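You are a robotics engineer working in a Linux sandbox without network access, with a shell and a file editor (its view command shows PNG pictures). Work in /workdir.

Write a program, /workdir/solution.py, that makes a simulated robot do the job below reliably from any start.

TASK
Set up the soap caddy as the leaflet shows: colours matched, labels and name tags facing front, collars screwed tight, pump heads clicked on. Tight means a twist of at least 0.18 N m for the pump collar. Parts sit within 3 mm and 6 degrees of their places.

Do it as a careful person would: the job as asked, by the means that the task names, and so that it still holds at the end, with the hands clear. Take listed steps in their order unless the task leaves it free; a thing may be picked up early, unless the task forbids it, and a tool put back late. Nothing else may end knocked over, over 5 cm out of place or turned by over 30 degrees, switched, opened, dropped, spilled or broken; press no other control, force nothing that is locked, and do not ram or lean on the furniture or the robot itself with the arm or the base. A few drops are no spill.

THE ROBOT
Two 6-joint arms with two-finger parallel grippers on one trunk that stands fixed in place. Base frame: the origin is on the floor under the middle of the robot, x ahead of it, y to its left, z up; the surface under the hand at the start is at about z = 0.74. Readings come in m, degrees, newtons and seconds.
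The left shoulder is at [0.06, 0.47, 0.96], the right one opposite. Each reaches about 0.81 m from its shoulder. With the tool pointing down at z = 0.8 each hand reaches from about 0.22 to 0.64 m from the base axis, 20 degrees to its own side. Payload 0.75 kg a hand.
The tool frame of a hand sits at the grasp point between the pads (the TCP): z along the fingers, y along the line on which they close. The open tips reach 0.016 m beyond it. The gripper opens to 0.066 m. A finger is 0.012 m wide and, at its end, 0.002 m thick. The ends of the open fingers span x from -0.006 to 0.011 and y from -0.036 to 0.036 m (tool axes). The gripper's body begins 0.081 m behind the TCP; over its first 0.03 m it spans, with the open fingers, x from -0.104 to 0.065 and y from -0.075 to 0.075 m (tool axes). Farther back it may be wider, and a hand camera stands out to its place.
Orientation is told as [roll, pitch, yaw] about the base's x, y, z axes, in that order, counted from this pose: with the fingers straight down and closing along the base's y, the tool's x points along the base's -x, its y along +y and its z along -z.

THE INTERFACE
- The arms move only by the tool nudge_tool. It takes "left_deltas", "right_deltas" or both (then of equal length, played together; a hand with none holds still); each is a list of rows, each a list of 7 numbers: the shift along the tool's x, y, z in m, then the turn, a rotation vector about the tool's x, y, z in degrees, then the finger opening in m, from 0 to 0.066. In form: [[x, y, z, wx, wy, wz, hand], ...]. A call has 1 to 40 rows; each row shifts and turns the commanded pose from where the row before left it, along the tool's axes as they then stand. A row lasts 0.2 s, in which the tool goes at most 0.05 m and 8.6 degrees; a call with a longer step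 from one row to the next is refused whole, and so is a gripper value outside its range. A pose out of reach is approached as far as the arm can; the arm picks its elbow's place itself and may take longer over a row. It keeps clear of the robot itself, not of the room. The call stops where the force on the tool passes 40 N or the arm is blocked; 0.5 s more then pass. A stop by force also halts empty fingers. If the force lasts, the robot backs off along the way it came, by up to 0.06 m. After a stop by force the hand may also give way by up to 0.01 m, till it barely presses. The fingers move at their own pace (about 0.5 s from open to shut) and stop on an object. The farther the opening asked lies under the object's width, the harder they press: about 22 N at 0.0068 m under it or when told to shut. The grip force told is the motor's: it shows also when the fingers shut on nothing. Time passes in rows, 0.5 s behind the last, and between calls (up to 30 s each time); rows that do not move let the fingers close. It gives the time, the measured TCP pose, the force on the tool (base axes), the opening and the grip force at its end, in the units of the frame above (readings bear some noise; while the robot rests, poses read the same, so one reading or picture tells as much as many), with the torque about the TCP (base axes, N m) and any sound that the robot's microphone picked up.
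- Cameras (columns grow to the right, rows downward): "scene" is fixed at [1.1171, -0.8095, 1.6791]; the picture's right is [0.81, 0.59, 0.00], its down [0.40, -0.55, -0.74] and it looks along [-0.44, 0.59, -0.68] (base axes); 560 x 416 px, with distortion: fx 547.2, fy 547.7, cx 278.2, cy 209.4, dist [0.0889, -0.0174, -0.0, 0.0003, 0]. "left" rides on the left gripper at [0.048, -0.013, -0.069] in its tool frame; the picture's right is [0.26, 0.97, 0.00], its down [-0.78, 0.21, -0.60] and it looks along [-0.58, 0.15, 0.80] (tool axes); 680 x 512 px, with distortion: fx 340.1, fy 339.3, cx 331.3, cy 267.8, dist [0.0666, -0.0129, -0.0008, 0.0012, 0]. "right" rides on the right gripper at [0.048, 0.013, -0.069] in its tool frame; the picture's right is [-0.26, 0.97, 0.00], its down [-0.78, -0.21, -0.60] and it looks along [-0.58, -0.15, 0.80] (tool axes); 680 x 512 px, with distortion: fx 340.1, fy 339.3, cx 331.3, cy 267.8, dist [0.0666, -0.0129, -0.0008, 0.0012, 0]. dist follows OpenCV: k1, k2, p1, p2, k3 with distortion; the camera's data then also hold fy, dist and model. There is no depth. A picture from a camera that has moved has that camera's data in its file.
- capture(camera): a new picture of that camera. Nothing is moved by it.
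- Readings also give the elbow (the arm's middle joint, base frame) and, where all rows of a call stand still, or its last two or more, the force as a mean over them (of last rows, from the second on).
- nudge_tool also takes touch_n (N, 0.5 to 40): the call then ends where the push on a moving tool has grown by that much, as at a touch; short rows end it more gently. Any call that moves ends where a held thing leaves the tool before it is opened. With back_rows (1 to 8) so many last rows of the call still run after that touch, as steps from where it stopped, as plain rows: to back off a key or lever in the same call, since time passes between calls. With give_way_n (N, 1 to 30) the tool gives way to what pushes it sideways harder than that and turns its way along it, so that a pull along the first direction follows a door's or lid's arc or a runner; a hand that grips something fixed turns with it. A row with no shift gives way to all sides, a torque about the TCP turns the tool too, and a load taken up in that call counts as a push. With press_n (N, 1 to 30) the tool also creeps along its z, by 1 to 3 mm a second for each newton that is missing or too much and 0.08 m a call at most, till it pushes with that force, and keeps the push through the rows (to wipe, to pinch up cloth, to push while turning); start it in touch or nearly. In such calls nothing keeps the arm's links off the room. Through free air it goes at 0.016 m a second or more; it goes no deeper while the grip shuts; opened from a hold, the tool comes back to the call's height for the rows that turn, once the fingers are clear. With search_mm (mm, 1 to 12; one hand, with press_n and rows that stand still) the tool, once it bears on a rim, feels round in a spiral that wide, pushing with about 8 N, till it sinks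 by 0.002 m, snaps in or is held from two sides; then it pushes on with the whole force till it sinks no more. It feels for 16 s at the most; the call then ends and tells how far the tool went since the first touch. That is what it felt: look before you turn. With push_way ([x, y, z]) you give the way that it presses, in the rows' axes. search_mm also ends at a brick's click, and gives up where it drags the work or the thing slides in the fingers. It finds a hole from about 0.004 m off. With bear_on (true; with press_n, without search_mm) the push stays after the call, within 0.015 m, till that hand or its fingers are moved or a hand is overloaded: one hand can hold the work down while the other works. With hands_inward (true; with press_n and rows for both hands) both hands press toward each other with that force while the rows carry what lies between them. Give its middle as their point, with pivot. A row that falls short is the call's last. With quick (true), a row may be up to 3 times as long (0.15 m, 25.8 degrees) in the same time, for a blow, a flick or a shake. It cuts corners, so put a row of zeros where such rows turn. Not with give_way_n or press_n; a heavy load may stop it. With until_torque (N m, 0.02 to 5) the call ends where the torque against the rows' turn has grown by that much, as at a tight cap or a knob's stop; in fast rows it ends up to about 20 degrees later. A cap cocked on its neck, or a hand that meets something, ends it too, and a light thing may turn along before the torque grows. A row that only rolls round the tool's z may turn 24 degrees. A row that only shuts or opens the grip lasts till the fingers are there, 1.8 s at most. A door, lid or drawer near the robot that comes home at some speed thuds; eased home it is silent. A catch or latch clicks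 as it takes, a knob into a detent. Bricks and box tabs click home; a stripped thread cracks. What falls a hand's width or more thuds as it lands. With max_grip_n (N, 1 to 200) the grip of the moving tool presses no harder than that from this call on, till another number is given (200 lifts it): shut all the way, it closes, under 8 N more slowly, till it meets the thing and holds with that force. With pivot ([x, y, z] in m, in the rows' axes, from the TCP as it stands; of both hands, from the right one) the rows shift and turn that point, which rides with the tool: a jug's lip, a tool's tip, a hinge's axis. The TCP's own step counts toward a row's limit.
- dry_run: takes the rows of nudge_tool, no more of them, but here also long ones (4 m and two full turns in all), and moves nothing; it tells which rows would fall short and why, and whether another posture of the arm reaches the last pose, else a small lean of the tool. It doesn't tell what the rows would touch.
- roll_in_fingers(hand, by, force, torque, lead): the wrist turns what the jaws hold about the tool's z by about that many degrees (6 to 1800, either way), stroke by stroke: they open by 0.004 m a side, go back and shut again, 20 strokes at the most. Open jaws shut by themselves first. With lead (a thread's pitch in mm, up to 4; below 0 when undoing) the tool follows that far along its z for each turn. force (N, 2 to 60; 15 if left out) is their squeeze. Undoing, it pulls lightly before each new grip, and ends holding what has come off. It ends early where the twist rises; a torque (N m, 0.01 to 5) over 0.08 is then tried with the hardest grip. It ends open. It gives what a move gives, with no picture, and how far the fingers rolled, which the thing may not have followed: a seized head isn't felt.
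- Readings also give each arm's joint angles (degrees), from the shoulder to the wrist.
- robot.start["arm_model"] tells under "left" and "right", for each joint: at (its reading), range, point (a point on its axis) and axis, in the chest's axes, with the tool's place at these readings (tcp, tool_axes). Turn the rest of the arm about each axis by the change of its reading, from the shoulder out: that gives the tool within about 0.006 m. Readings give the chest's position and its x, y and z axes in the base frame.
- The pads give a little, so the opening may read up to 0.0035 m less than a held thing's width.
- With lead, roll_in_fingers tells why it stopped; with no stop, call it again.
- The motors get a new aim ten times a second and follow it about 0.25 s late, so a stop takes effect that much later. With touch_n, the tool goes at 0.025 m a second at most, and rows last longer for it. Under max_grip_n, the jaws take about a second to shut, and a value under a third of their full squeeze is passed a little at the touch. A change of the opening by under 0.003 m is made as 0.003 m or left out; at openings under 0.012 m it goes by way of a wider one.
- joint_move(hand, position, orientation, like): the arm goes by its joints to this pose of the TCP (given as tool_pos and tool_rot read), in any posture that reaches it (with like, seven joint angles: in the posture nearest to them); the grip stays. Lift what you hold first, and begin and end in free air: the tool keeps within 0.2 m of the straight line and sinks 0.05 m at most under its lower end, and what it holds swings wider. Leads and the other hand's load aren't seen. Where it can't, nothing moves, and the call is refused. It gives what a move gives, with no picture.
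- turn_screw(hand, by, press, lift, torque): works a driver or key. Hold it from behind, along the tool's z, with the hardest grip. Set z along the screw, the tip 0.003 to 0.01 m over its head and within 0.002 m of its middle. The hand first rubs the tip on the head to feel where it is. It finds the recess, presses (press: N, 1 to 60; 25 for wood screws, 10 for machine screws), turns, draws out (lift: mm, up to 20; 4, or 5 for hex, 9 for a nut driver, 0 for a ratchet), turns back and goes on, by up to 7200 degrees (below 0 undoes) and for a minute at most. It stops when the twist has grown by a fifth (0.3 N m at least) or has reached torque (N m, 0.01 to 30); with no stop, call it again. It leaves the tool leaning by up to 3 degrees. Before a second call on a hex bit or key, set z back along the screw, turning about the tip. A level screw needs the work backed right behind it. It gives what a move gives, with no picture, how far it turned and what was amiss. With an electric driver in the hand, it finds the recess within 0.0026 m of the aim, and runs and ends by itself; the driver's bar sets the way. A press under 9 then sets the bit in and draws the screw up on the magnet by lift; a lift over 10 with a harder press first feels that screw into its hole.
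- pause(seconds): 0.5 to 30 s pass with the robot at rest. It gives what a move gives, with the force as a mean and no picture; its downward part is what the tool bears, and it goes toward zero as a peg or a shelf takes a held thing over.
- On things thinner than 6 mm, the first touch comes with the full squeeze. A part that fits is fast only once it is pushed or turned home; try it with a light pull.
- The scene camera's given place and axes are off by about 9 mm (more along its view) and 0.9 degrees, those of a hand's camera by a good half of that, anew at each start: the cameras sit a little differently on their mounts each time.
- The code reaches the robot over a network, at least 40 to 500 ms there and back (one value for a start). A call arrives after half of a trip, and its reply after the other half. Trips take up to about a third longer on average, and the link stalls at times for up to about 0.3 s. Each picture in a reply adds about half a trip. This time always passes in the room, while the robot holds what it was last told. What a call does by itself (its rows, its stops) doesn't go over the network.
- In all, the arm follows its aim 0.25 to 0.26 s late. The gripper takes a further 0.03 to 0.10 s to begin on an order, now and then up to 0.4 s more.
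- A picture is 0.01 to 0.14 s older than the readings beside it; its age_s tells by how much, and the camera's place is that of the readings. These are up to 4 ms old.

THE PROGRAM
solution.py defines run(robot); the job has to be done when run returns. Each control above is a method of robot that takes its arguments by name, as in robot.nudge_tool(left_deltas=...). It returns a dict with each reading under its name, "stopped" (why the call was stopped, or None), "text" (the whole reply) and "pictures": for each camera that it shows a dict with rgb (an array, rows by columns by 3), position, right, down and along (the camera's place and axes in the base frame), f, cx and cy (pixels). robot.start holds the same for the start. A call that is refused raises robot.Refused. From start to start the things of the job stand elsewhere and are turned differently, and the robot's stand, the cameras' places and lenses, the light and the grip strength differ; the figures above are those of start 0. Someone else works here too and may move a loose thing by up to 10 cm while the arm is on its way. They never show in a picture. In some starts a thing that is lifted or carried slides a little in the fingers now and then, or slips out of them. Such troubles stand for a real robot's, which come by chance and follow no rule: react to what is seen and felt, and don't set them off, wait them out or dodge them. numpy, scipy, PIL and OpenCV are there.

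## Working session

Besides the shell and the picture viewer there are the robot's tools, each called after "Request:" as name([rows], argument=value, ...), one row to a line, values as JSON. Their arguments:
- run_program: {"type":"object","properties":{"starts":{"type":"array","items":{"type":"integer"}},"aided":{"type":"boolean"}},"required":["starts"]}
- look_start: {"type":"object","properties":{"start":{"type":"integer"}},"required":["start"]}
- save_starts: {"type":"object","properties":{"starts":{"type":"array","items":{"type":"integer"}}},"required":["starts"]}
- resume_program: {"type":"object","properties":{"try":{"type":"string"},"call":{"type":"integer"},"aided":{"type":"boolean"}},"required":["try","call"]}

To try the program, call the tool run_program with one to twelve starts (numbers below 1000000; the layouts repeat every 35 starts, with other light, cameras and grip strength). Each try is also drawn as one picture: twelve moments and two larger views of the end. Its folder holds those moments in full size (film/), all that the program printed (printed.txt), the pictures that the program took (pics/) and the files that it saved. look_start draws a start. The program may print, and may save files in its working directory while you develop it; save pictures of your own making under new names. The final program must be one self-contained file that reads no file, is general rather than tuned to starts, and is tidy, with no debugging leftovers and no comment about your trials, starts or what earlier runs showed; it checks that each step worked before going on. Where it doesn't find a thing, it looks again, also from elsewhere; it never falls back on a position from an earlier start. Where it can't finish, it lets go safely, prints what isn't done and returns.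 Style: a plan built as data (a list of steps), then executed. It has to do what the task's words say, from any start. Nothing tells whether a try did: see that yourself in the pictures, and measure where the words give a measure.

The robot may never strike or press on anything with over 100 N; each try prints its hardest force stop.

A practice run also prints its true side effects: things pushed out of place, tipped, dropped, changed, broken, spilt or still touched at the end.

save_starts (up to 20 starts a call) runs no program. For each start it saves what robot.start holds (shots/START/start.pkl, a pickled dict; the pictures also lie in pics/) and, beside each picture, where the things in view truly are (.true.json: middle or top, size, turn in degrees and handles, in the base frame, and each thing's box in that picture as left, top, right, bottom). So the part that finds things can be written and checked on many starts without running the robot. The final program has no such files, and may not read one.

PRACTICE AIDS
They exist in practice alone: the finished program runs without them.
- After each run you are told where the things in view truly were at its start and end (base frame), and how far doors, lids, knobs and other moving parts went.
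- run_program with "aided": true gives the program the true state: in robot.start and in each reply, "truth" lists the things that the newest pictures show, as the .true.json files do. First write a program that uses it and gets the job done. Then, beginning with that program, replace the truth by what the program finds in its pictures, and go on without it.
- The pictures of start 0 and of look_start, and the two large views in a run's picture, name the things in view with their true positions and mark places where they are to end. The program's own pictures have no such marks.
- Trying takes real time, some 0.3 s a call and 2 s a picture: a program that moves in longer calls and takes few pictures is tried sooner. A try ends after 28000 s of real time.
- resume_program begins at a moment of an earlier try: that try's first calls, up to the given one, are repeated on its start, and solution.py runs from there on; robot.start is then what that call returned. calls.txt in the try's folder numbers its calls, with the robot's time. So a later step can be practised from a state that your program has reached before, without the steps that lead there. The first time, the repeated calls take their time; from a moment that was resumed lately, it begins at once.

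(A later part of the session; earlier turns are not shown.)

```bash
cd /workdir; ls; ls dev exp tmp runs; wc -l dev/*; head -60 runs/024_start7/printed.txt
```

```text
__pycache__
build.sh
dev
exp
old
pics
runs
shots
solution.py
start0
tmp
dev:
a_geo.py
b_pic.py
c_belief.py
d_kin.py
e_parts.py
f_arm.py
g_room.py
h_cell.py
i_holds.py
k_hands.py
x_dbg.py

exp:
e10.py
e11.py
e12.py
e13.py
e14.py
e15.py
e16.py
e5.py
e6.py
e7.py
e8.py
e9.py

runs:
002_start1
004_start0
005_start7
006_start7
007_start7
008_start7
009_start7
010_start7
011_start7
012_start7
013_start7
014_start7
015_start7
016_start7
017_start7
018_start7
019_start7
020_start7
021_start7
022_start7
023_start7
024_start7
999_off

tmp:
F.json
G.json
G2.json
a.png
ae.py
b.png
c.py
cams7.pkl
diag.py
f1.txt
f2.txt
feas.py
fing.py
fing2.py
fing3.py
fing4.py
fit7.pkl
fl.pkl
geo.py
geo2.py
lib.py
m0.png
m18.png
m26.png
m9.png
map.py
mont.py
ov.py
pb.py
pg.py
q1.py
q2.py
s1.py
s2.py
sf.py
t1.py
t2.py
t3.py
t4.py
t5.py
t6.py
t7.py
t8.py
tr.py
v.py
v2.py
v3.py
  176 dev/a_geo.py
  132 dev/b_pic.py
  188 dev/c_belief.py
  168 dev/d_kin.py
   69 dev/e_parts.py
  196 dev/f_arm.py
   81 dev/g_room.py
  120 dev/h_cell.py
  106 dev/i_holds.py
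  118 dev/k_hands.py
   92 dev/x_dbg.py
 1446 total
   look 1 see tool [-1.73  3.86  0.2   1.25 -2.47 -2.5 ] r  0.3s
   look 2 see tool [-0.49 -0.   -0.74 -0.01  0.16  0.06] r  0.2s
   look 3 see tool [-1.01  0.76  0.07 -0.07  0.05  0.04] r caddy:0.84 0.5s
   look 4 see tool [2.22 0.63 0.44 0.25 0.46 0.05] r caddy:0.77 orange clip:0.47 0.3s
   look 5 see tool [ 4.38  0.71 -3.16  1.97 -1.08 -1.36] l caddy:0.33 0.9s
   look 6 see tool [ 1.1   0.44  1.74 -0.23 -0.21  0.41] l caddy:0.83 pump:0.49 pump:0.33 0.7s
   look 7 see tool [-0.12  1.29 -0.5  -0.02 -0.22  0.02] l caddy:0.79 0.3s
   look 8 see tool [ 0.71  0.03 -0.25  0.17  0.06 -0.  ] l caddy:0.79 0.2s
[29.45 11.91  0.08 -0.02 -0.01  0.36]
   look 9 sighted tool [ 1.14  0.39 -0.35 -0.16  0.35  0.2 ] r caddy:0.86 0.1s
predicted [-0.06  0.11  0.07 -0.02 -0.02  1.02]
   look 10 see tool [-0.35 -0.09 -0.21  0.34  0.    0.19] r caddy:0.85 0.5s
seen [33.88 -2.18  0.1   0.02 -0.03 -2.92]
   look 11 sighted tool [0.01 0.17 0.28 0.2  0.03 0.14] r caddy:0.85 0.1s
predicted [ 0.16 -0.24  0.13  0.11 -0.12 -2.84]
   look 12 see tool [0.07 0.11 0.24 0.1  0.09 0.1 ] r pump:0.00 caddy:0.86 0.6s
seen [23.83 -3.45  0.15  0.13 -0.13 -2.66]
   look 13 sighted tool [-0.34  0.05 -0.72  0.08  0.14 -0.02] r caddy:0.85 0.1s
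predicted [ 0.02 -0.38  0.17  0.1  -0.13 -2.67]
   look 14 see tool [ 0.43  0.57  0.56  0.08 -0.25  0.15] r caddy:0.79 0.2s
seen [19.67 -3.98  0.17  0.09 -0.13 -2.61]
SAVED s0 call 43
0.0 [2.18]
(0, 0, 0) tip [1.84 0.33 3.71] F [ 0.3 -1.7 10.3] dq [ 0.23 -0.48  0.55  0.35 -0.54 -0.24] tau [-1.   -6.4  -3.39  0.23 -0.66 -0.01]
(0, 0, -5) tip [1.74 0.28 3.86] F [ 0.5 -0.5 13.8] dq [ 0.24  0.49  0.78 -0.15  0.23 -0.15] tau [-0.52 -9.08 -5.14  0.56 -1.26  0.03]
(0, 0, -10) tip [1.72 0.28 4.04] F [ 6.4  2.3 17.8] dq [ 0.25  1.41  1.16 -0.5   0.84  0.17] tau [ -0.8  -12.9   -8.5    0.82  -2.54  -0.03]
(0, 0, -15) tip [1.68 0.23 4.25] F [ 5.5  2.6 21.6] dq [ 0.29  2.3   1.61 -0.97  1.32  0.34] tau [ -0.38 -15.51  -9.95   1.    -2.95  -0.1 ]
(4, 0, -15) tip [1.72 0.46 4.14] F [-1.7  1.8 19.8] dq [-0.67  2.03  1.36 -1.17  0.34  0.3 ] tau [  1.52 -12.86  -7.1    1.11  -1.39   0.  ]
(0, 4, -15) tip [1.7  0.06 4.15] F [ 5.1 -0.8 22.7] dq [ 1.92  2.16  1.5  -0.42  1.17  0.32] tau [ -2.21 -15.92  -9.85   0.81  -3.02  -0.04]
(-4, 0, -15) tip [ 1.51 -0.02  4.33] F [13.7  4.6 22.9] dq [ 1.24  2.53  1.98 -0.54  2.1   0.02] tau [ -1.97 -18.18 -13.12   1.16  -4.69  -0.07]
(0, -4, -15) tip [1.1  0.28 4.02] F [10.4  9.5 20.2] dq [-1.36  2.36  1.97 -1.05  1.   -0.09] tau [  1.95 -16.06 -11.69   1.63  -3.68  -0.06]
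(0, 0, -15) tip [1.23 0.07 3.93] F [ 6.5  2.9 19.5] dq [ 0.28  2.24  1.79 -0.64  0.96  0.07] tau [ -0.58 -14.36  -9.51   0.9   -3.    -0.09]
(0, 0, -5) tip [1.37 0.18 3.61] F [ 2.3  0.  12.4] dq [ 0.25  0.48  0.8  -0.13  0.08  0.07] tau [-0.69 -8.45 -5.11  0.44 -1.34 -0.07]
0.059102456505801586 [4.12]
(0, 0, 0) tip [0.69 0.64 0.96] F [-8.6 -5.   5.4] dq [ 0.08 -0.19 -0.38 -0.01 -0.29  0.05] tau [ 0.48 -1.25  1.24  0.15  1.81  0.03]
(0, 0, -5) tip [0.74 0.53 1.04] F [-6.5 -5.7 14.5] dq [ 0.09  0.48  0.25 -0.11 -0.44 -0.01] tau [-0.53 -6.78 -1.76 -0.04  1.52 -0.  ]
(0, 0, -10) tip [0.63 0.43 1.04] F [-1.8 -1.9 20.2] dq [ 0.11  1.24  0.69 -0.24 -0.43 -0.01] tau [ -0.25 -11.23  -5.1    0.16   0.39  -0.04]
(0, 0, -15) tip [0.67 0.22 1.05] F [-0.4 -0.2 28.4] dq [ 0.11  2.11  0.9  -0.29 -0.19 -0.03] tau [  0.05 -16.33  -8.     0.51   0.03   0.02]
(4, 0, -15) tip [0.91 0.52 0.95] F [-8.  -4.4 29.3] dq [-0.94  1.86  0.71 -0.55 -1.03 -0.24] tau [  0.56 -15.04  -5.66   0.65   1.79   0.09]
(0, 4, -15) tip [0.91 0.23 1.06] F [-6.5 -9.4 28.7] dq [ 1.46  1.99  0.68  0.57 -0.6  -0.14] tau [ -2.28 -14.6   -5.25  -0.49   1.83  -0.03]
(-4, 0, -15) tip [0.62 0.02 1.15] F [ 5.8  1.5 24.7] dq [ 1.12  2.29  1.22  0.11  0.59 -0.02] tau [ -1.19 -15.56  -8.89   0.13  -1.32  -0.05]
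(0, -4, -15) tip [0.66 0.43 1.03] F [-0.3  4.1 24.7] dq [-1.27  2.15  1.27 -1.1   0.17 -0.14] tau [  2.01 -14.82  -7.8    1.23  -0.55   0.07]
(0, 0, -15) tip [0.86 0.32 1.04] F [-5.4 -4.3 25. ] dq [ 0.08  2.02  1.09 -0.19 -0.31 -0.17] tau [ -0.19 -13.3   -5.38   0.33   1.07  -0.04]
(0, 0, -5) tip [0.84 0.52 0.85] F [-5.4 -4.  15.6] dq [ 0.06  0.46  0.26  0.01 -0.41 -0.15] tau [-0.05 -7.87 -2.71  0.1   1.08 -0.05]
```

```bash
cd /workdir; cat dev/a_geo.py dev/b_pic.py dev/c_belief.py
```

```text
"""Sets up the soap caddy with two arms.

Lengths are in millimetres. The world's frame lies on the table between the two trays, with x toward
the caddy's front. Every picture is matched against models of the parts and of the fingers, and one
Kalman filter keeps the poses of the parts and the calibration of the arms.
"""
import itertools
from collections import Counter, namedtuple

import cv2
import numpy as np
from scipy.linalg import block_diag
from scipy.spatial.distance import cdist
from scipy.spatial.transform import Rotation

# ---------------------------------------------------------------------- poses

UP = np.array([0.0, 0.0, 1.0])


def spin(vector):
    return cv2.Rodrigues(np.asarray(vector, float))[0]


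def spin_of(matrix):
    return Rotation.from_matrix(matrix).as_rotvec()


def about(axis, degrees):
    return spin(np.eye(3)["xyz".index(axis)] * np.radians(degrees))


def pose(place=(0, 0, 0), axes=np.eye(3)):
    result = np.eye(4)
    result[:3, :3], result[:3, 3] = axes, place
    return result


def upright(x, y, z, yaw=0.0):
    return pose((x, y, z), about("z", yaw))


def inverse(frame):
    return pose(-frame[:3, :3].T @ frame[:3, 3], frame[:3, :3].T)


def carry(frame, points):
    return np.asarray(points) @ frame[:3, :3].T + frame[:3, 3]


def raised(frame, height):
    return pose(height * UP) @ frame


def yaw_of(frame):
    return np.degrees(np.arctan2(frame[1, 0], frame[0, 0]))


def tilt_of(frame):
    return np.degrees(np.arccos(np.clip(frame[2, 2], -1, 1)))


def size(vector):
    return float(np.linalg.norm(vector))


def unit(vectors):
    vectors = np.asarray(vectors, float)
    return vectors / np.maximum(np.linalg.norm(vectors, axis=-1, keepdims=True), 1e-12)


def shifted(frame, step):
    """The frame after a step: a shift, and a turn about its own origin."""
    return pose(frame[:3, 3] + step[:3], spin(step[3:]) @ frame[:3, :3])


def step_between(start, end):
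    return np.r_[end[:3, 3] - start[:3, 3], spin_of(end[:3, :3] @ start[:3, :3].T)]


def lever(origin, point):
    """Turns a step about an origin into the same step about another point."""
    matrix = np.eye(6)
    matrix[:3, 3:] = np.cross(np.eye(3), point - origin).T
    return matrix


def spread(shift, turn):
    """The covariance of a step from its doubts in millimetres and in degrees."""
    return np.diag(np.r_[np.broadcast_to(shift, 3), np.radians(np.broadcast_to(turn, 3))] ** 2)


# ---------------------------------------------------------------------- shapes

def rounded(half_x, half_y, radius, z, x=0.0, y=0.0):
    """A rounded rectangle of 32 points, anticlockwise; a circle if all three sizes agree."""
    quarter = np.repeat(np.arange(4), 8)
    is_circle = radius >= max(half_x, half_y)
    angle = np.pi / 2 * (quarter + np.tile((np.arange(8) + 0.5) / 8 if is_circle else np.arange(8) / 7, 4))
    return np.c_[x + np.array([1, -1, -1, 1])[quarter] * (half_x - radius) + radius * np.cos(angle),
                 y + np.array([1, 1, -1, -1])[quarter] * (half_y - radius) + radius * np.sin(angle),
                 np.full(32, z)]


def circle(radius, z):
    return rounded(radius, radius, radius, z)


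def turned(*profile):
    return [circle(radius, z) for radius, z in profile]


def prism(corners, low, high):
    return [np.c_[corners, np.full(len(corners), z)] for z in (low, high)]


def box(x0, x1, y0, y1, z0, z1):
    return prism([(x1, y1), (x0, y1), (x0, y0), (x1, y0)], z0, z1)


def facing(ring):
    return unit(np.cross(ring - ring.mean(0), np.roll(ring, -1, axis=0) - ring.mean(0)).sum(0))


class Shape:
    """Convex solids, each a stack of rings, and flat marks such as the rims of holes.

    A mark is a ring and a sign: 1 if its inside is the brighter side, -1 if it is the darker.
    """

    def __init__(self, solids, marks=(), creases=False):
        edges, planes, self.first_plane = [], [], []
        self.solids = [np.array(rings, float) for rings in solids]
        for rings in self.solids:
            after = np.roll(rings, -1, axis=1)
            sides = unit(np.cross(after[:-1] - rings[1:], after[1:] - rings[:-1]))
            low, high = facing(rings[0]), facing(rings[-1])
            faces = np.concatenate([np.broadcast_to(-low, (1,) + rings[0].shape), sides,
                                    np.broadcast_to(high, (1,) + rings[0].shape)])
            edges.append(np.stack([rings, after, faces[:-1], faces[1:]], -2).reshape(-1, 4, 3))
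            edges.append(np.stack([rings[:-1], rings[1:], sides, np.roll(sides, 1, 1)], -2).reshape(-1, 4, 3))
            normals = np.unique(np.vstack([-low, sides.reshape(-1, 3), high]).round(6), axis=0)
            self.first_plane.append(sum(map(len, planes)))
            planes.append(np.c_[normals, (normals @ rings.reshape(-1, 3).T).max(1)])
        signs = [np.zeros(sum(map(len, edges)))]
        for ring, sign in marks:
            face = np.broadcast_to(facing(ring), ring.shape)
            edges.append(np.stack([ring, np.roll(ring, -1, axis=0), face, face], -2))
            signs.append(np.full(len(ring), sign))
        self.start, self.end, self.face_a, self.face_b = np.concatenate(edges).transpose(1, 0, 2)
        self.sign = np.concatenate(signs)
        self.is_line = (self.sign != 0) | (creases & ((self.face_a * self.face_b).sum(1) < 0.5))
        self.planes = np.vstack(planes)
        self.middle = (self.start.min(0) + self.start.max(0)) / 2
        self.radius = np.linalg.norm(self.start - self.middle, axis=1).max()

    def hides(self, points, eye, grow):
        """Which points lie in or behind the grown shape, seen from the eye (all in its own frame)."""
        way = points - eye
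        nearest = np.clip(way @ (self.middle - eye) / (way * way).sum(1), 0, 1)
        close = np.linalg.norm(eye + nearest[:, None] * way - self.middle, axis=1) < self.radius + 3
        hidden = np.zeros(len(points), bool)
        if close.any():
            gap = self.planes[:, 3] + grow - self.planes[:, :3] @ eye
            rate = way[close] @ self.planes[:, :3].T
            rate[np.abs(rate) < 1e-9] = 1e-9
            when = gap / rate
            enter = np.maximum.reduceat(np.where(rate < 0, when, 0), self.first_plane, axis=1)
            leave = np.minimum.reduceat(np.where(rate > 0, when, 1), self.first_plane, axis=1)
            hidden[close] = (enter < leave).any(1)
        return hidden

    def distance(self, points):
        """About how far points lie outside the shape; negative inside."""
        beyond = points @ self.planes[:, :3].T - self.planes[:, 3]
        return np.maximum.reduceat(beyond, self.first_plane, axis=1).min(1)


# ---------------------------------------------------------------------- pictures

BRIGHT = np.array([1.0, 0.0, 0.0])


class View:
    """A picture and its lens, prepared for measuring edges."""

    def __init__(self, picture):
        self.rgb = np.ascontiguousarray(picture["rgb"])
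        self.size = np.array(self.rgb.shape[1::-1])
        self.focal = np.array([picture["f"], picture.get("fy", picture["f"])])
        self.centre = np.array([picture["cx"], picture["cy"]])
        self.dist = np.array(picture.get("dist", np.zeros(5)), float)
        u, _, v = np.linalg.svd(np.array([picture["right"], picture["down"], picture["along"]]).T)
        self.stated = pose(1000 * np.array(picture["position"]), u @ v)
        log = np.log(cv2.GaussianBlur(self.rgb.astype(np.float32), (0, 0), 0.7) + 30)
        red, green, blue = log.transpose(2, 0, 1)
        self.tones = np.dstack([(red + green + blue) / 3, red - green, blue - green])
        self.slopes = {}

    def project(self, points):
        """Pixels of points given in the camera's frame."""
        flat = np.clip(points[..., :2] / np.maximum(points[..., 2:], 0.1), -1.4, 1.4)
        x, y = flat[..., 0], flat[..., 1]
        k1, k2, p1, p2, k3 = self.dist
        r2 = x * x + y * y
        gain = 1 + r2 * (k1 + r2 * (k2 + r2 * k3))
        return self.centre + self.focal * np.stack([x * gain + 2 * p1 * x * y + p2 * (r2 + 2 * x * x),
                                                    y * gain + p1 * (r2 + 2 * y * y) + 2 * p2 * x * y], -1)

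    def rays(self, pixels):
        """Directions of pixels in the camera's frame."""
        matrix = np.array([[self.focal[0], 0, self.centre[0]], [0, self.focal[1], self.centre[1]], [0, 0, 1]])
        flat = cv2.undistortPoints(np.array(pixels, float).reshape(-1, 1, 2), matrix, self.dist).reshape(-1, 2)
        return np.c_[flat, np.ones(len(flat))]

    def shows(self, pixels, border=3):
        return ((pixels > border) & (pixels < self.size - 1 - border)).all(-1)

    def slope(self, blur):
        """Gradients of the three tones along columns and rows, at a scale."""
        if blur not in self.slopes:
            soft = cv2.GaussianBlur(self.tones, (0, 0), blur)
            self.slopes[blur] = [cv2.Sobel(soft, cv2.CV_32F, *order) * blur / 8 for order in ((1, 0), (0, 1))]
        return self.slopes[blur]


def sample(image, pixels):
    flat = pixels.reshape(-1, pixels.shape[-2], 2).astype(np.float32)
    return cv2.remap(image, flat[..., 0], flat[..., 1], cv2.INTER_LINEAR,
                     borderMode=cv2.BORDER_REPLICATE).reshape(pixels.shape[:-1] + (3,))


class Outline:
    """Points on the edges of a shape that a view shows, with each edge's normal in the picture."""

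    def __init__(self, view, shape, tone, frame, screens=(), spacing=4.0, border=3):
        """tone: in what the shape stands out, or None; frame: the shape in the camera's frame;
        screens: (shape, frame, margin) of what may hide it."""
        eye = inverse(frame)[:3, 3]
        sight = eye - shape.start
        front_a, front_b = (shape.face_a * sight).sum(1) > 0, (shape.face_b * sight).sum(1) > 0
        edge = np.flatnonzero((front_a != front_b) | (front_a & shape.is_line))
        ends = [view.project(carry(frame, corners[edge])) for corners in (shape.start, shape.end)]
        marks = np.floor(np.cumsum(np.r_[0.5, np.linalg.norm(ends[1] - ends[0], axis=1) / spacing])).astype(int)
        count = np.diff(marks)
        pick = np.repeat(np.arange(len(edge)), count)
        along = (np.arange(len(pick)) - marks[pick] + 0.5) / np.maximum(count[pick], 1)
        edge = edge[pick]
        run = (shape.end - shape.start)[edge]
        points = shape.start[edge] + along[:, None] * run
        seen = carry(frame, points)
        keep = (seen[:, 2] > 15) & view.shows(view.project(seen), border)
        keep[keep] = ~shape.hides(points[keep], eye, -0.2)
        is_rim = (front_a != front_b)[edge]
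        outward = unit(np.cross(run, points - eye))
        bulge = np.where(shape.sign[edge, None] != 0, np.cross(run, shape.face_a[edge]),
                         (shape.face_a + shape.face_b)[edge])
        outward *= np.where((outward * bulge).sum(1) < 0, -1, 1)[:, None]
        rim = keep & is_rim
        keep[rim] = ~shape.hides(eye + 3 * (points + 0.5 * outward - eye)[rim], eye, 0.0)
        for screen, screen_frame, margin in screens:
            if keep.any():
                back = inverse(screen_frame)
                keep[keep] = ~screen.hides(carry(back, seen[keep]), back[:3, 3], margin)
        self.view, self.seen, self.origin = view, seen[keep], frame[:3, 3]
        self.pixels = view.project(self.seen)
        flow = np.stack([view.project(self.seen + 0.01 * axis) - self.pixels for axis in np.eye(3)], -1) / 0.01
        normals = unit(np.einsum("nij,nj->ni", flow, run[keep] @ frame[:3, :3].T))[:, ::-1] * [1, -1]
        gain = np.einsum("ni,nij,nj->n", normals, flow, outward[keep] @ frame[:3, :3].T)
        self.normals = normals * np.where(gain < 0, -1, 1)[:, None]
        self.flow = np.concatenate([flow, np.cross((self.seen - self.origin)[:, None], flow)], -1)
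        self.pull = np.einsum("ni,nij->nj", self.normals, self.flow)
        self.tone = shape.sign[edge[keep], None] * BRIGHT
        if tone is not None:
            self.tone[is_rim[keep]] = tone

    def __len__(self):
        return len(self.seen)

    def strength(self, slope):
        """How well slopes of the tones (..., point, tone), taken outward, suit each edge."""
        signed = np.maximum(-(slope * self.tone).sum(-1), 0)
        return np.where(self.tone.any(1), signed, np.sqrt((slope * slope).sum(-1)))

    def peaks(self, reach):
        """The edges found across each point: their offsets in pixels and their weights (else zero)."""
        lines = self.pixels + np.arange(-reach - 1, reach + 2)[:, None, None] * self.normals
        tangent = self.normals[:, ::-1] * [1, -1]
        tones = np.mean([sample(self.view.tones, lines + k * tangent) for k in (-2, -1, 0, 1, 2)], axis=0)
        strength = self.strength((tones[2:] - tones[:-2]) / 2).T
        left, mid, right = strength[:, :-2], strength[:, 1:-1], strength[:, 2:]
        found = (mid > left) & (mid >= right) & (mid > 0.012)
        shift = 0.5 * (left - right) / np.where(found, left - 2 * mid + right, -1)
        return (np.arange(1 - reach, reach) + np.where(found, shift, 0),
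                np.where(found, mid * mid / (mid * mid + 0.04 ** 2), 0))

    def match(self, tolerance=1.5):
        """The share of the outline that the picture bears out."""
        if not len(self):
            return 0.0
        offsets, weights = self.peaks(4)
        return float((np.minimum(2 * weights, 1) * (np.abs(offsets) < tolerance)).max(1).mean())

    def scores(self, pixels, blur):
        """How many of the outline's points lie on edges, for each of several sets of pixels."""
        across, down = (sample(image, pixels) for image in self.view.slope(blur))
        strength = self.strength(across * self.normals[:, :1] + down * self.normals[:, 1:])
        return (strength / (strength + 0.06) * self.view.shows(pixels)).sum(-1)


# ---------------------------------------------------------------------- what is known, and how well

class Belief:
    """The bodies whose poses are estimated, and the joint covariance of their errors."""

    def __init__(self):
        self.bodies, self.doubt = [], np.zeros((0, 0))

    def add(self, body, doubt):
        body.span = slice(len(self.doubt), len(self.doubt) + len(doubt))
        self.bodies.append(body)
        self.doubt = block_diag(self.doubt, doubt)

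    def keep(self):
        return self.doubt.copy(), [dict(vars(body)) for body in self.bodies]

    def restore(self, kept):
        self.doubt = kept[0].copy()
        for body, state in zip(self.bodies, kept[1]):
            vars(body).update(state)

    def correct(self, step):
        for body in self.bodies:
            if step[body.span].any():
                body.correct(step[body.span])

    def rewrite(self, span, rows, noise):
        """Make a part of the errors a linear mix of all of them, plus fresh noise."""
        cross = rows @ self.doubt
        self.doubt[span], self.doubt[:, span] = cross, cross.T
        self.doubt[span, span] = cross @ rows.T + noise

    def measure(self, rows, misses, noise):
        """Take in measurements that are linear in the errors."""
        cross = self.doubt @ rows.T
        gain = np.linalg.solve(rows @ cross + noise, cross.T).T
        self.correct(gain @ misses)
        self.doubt -= gain @ cross.T
        self.doubt = (self.doubt + self.doubt.T) / 2


class Body:
    """Something with an estimated pose in the frame of its parent, or of the world if it has none."""

    def __init__(self, belief, parent, local, doubt, shape=None, tone=None):
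        self.belief, self.parent, self.local, self.shape, self.tone = belief, parent, local, shape, tone
        belief.add(self, doubt)

    @property
    def frame(self):
        return self.parent.frame @ self.local if self.parent else self.local

    def correct(self, step):
        self.local = shifted(self.local, step)

    def own_rows(self):
        return np.eye(6)

    def rows(self, point):
        """How the belief's errors shift a point of this body, and turn the body, in the world's axes."""
        rows = self.parent.rows(point) if self.parent else np.zeros((6, len(self.belief.doubt)))
        axes = np.kron(np.eye(2), self.parent.frame[:3, :3]) if self.parent else np.eye(6)
        rows[:, self.span] += lever(self.frame[:3, 3], point) @ axes @ self.own_rows()
        return rows

    def rows_against(self, other, point=None):
        """The same for the motion against another body or the world, in that body's axes."""
        point = self.frame[:3, 3] if point is None else point
        if other is None:
            return self.rows(point)
        return np.kron(np.eye(2), other.frame[:3, :3].T) @ (self.rows(point) - other.rows(point))

    def doubt_against(self, other):
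        """How far, as a standard deviation, the body's outskirts may be off."""
        rows = self.rows_against(other, carry(self.frame, self.shape.middle))
        rows[3:] *= 0.6 * self.shape.radius
        return np.sqrt(np.abs(np.linalg.eigvalsh(rows @ self.belief.doubt @ rows.T)[-1]))

    def attach(self, parent):
        """Let the body ride on another from now on, where it is."""
        self.belief.rewrite(self.span, self.rows_against(parent), 0.0)
        self.parent, self.local = parent, inverse(parent.frame) @ self.frame if parent else self.frame

    def put(self, parent, local, doubt):
        """Forget what was known of the body and start again."""
        self.parent, self.local = parent, local
        self.belief.rewrite(self.span, np.zeros((6, len(self.belief.doubt))), doubt)

    def loosen(self, doubt, centre=None):
        """The body may have moved about a point of its own: the doubt is in its parent's axes."""
        arm = np.eye(6) if centre is None else lever(carry(self.local, centre), self.local[:3, 3])
        self.belief.doubt[self.span, self.span] += arm @ doubt @ arm.T

    def rides_on(self, other):
        return self.parent is not None and (self.parent is other or self.parent.rides_on(other))


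class Shot:
    """A view, the body of its camera, and the bodies that may hide others in it."""

    def __init__(self, view, camera, screens=()):
        self.view, self.camera, self.screens = view, camera, list(screens)

    def may_show(self, body):
        middle = carry(inverse(self.camera.frame) @ body.frame, body.shape.middle)
        half_view = self.view.size / 2 / self.view.focal
        return (np.abs(middle[:2]) - 1.1 * half_view * middle[2] < 1.5 * body.shape.radius).all()

    def outline(self, body, frame=None, spacing=4.0, whole=False):
        """The body's outline; if whole, also where it is hidden or beyond the picture's border."""
        back = inverse(self.camera.frame)
        screens = [(other.shape, back @ other.frame, margin) for other, margin in self.screens if other is not body]
        return Outline(self.view, body.shape, body.tone, back @ (body.frame if frame is None else frame),
                       [] if whole else screens, spacing, -1e4 if whole else 3)

    def outlines(self, bodies, spacing):
        """The outlines that show, and how the belief's errors move their bodies before the camera."""
        found = [(self.outline(body, spacing=spacing), body) for body in bodies]
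        return [(outline, body.rows_against(self.camera)) for outline, body in found if len(outline) >= 4]


def pixel_modes(belief, outlines):
    """The ways in which the belief lets outlines move, largest first: their sizes in pixels, and for one
    standard deviation of each the shifts of the pixels and the step of the belief."""
    rows = np.vstack([moves for _, moves in outlines])
    cross = belief.doubt @ rows.T
    values, vectors = np.linalg.eigh(rows @ cross)
    values, vectors = values[values > 1e-10], vectors[:, values > 1e-10]
    root = vectors * np.sqrt(values)
    shifts = [outline.flow @ root[6 * k:6 * k + 6] for k, (outline, _) in enumerate(outlines)]
    flat = np.vstack(shifts).reshape(-1, len(values))
    powers, modes = np.linalg.eigh(2 * flat.T @ flat / len(flat))
    modes = modes[:, ::-1]
    return (np.sqrt(np.abs(powers[::-1])), [shift @ modes for shift in shifts],
            cross @ (vectors / np.sqrt(values)) @ modes)


def search(belief, shot, bodies):
    """The step of the belief that best lays the bodies' outlines on the picture, from a coarse grid."""
    outlines = shot.outlines(bodies, 9.0 if len(bodies) > 1 else 5.0)
    if not outlines:
        return np.zeros(len(belief.doubt))
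    sizes, shifts, steps = pixel_modes(belief, outlines)
    sizes = sizes[:3][sizes[:3] > 1.5]
    if not len(sizes):
        return np.zeros(len(belief.doubt))
    pitch = max(3.0, (np.prod(6 * sizes) / 5000) ** (1 / len(sizes)))
    axes = [np.arange(-int(3 * s / pitch), int(3 * s / pitch) + 1) * pitch / s for s in sizes]
    grid = np.stack(np.meshgrid(*axes), -1).reshape(-1, len(sizes))
    grid = grid[(grid ** 2).sum(1) < 11]
    score = sum(outline.scores(outline.pixels + np.einsum("nim,gm->gni", shift[..., :len(sizes)], grid),
                               2.0 if pitch < 5 else 3.0) for (outline, _), shift in zip(outlines, shifts))
    return steps[:, :len(sizes)] @ grid[(score * (1 - 0.015 * (grid ** 2).sum(1))).argmax()]


def adjust(belief, shot, bodies, widths, start=None):
    """Correct the belief till the bodies' outlines lie on the picture's edges.

    widths: how far off an edge may be, in pixels, round by round; start: a first step to begin from.
    """
    moved = np.zeros(len(belief.doubt)) if start is None else start
    belief.correct(moved)
    for width in widths:
        outlines = shot.outlines(bodies, 4.0 if width < 3 else 7.0)
        if not outlines:
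            return
        peaks = [outline.peaks(int(2.5 * width + 2)) for outline, _ in outlines]
        rows = np.vstack([moves for _, moves in outlines])
        cross = belief.doubt @ rows.T
        prior, so_far = rows @ cross, rows @ moved
        step = np.zeros(len(rows))
        for _ in range(5):
            normals, pulls = [], []
            for (outline, _), (offsets, weights), own in zip(outlines, peaks, step.reshape(-1, 6)):
                miss = offsets - (outline.pull @ own)[:, None]
                share = weights * np.exp(-0.5 * (miss / width) ** 2)
                share /= (share.sum(1, keepdims=True) + 0.15) * 3 * width ** 2
                normals.append(outline.pull.T @ (outline.pull * share.sum(1)[:, None]))
                pulls.append(outline.pull.T @ (share * offsets).sum(1))
            normal = block_diag(*normals)
            force = np.linalg.solve(np.eye(len(rows)) + normal @ prior, np.concatenate(pulls) + normal @ so_far)
            step = prior @ force - so_far
        belief.correct(cross @ force - moved)
        moved = cross @ force
    belief.doubt -= cross @ np.linalg.solve(2 * np.eye(len(rows)) + normal @ prior, normal @ cross.T)
    belief.doubt = (belief.doubt + belief.doubt.T) / 2
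```

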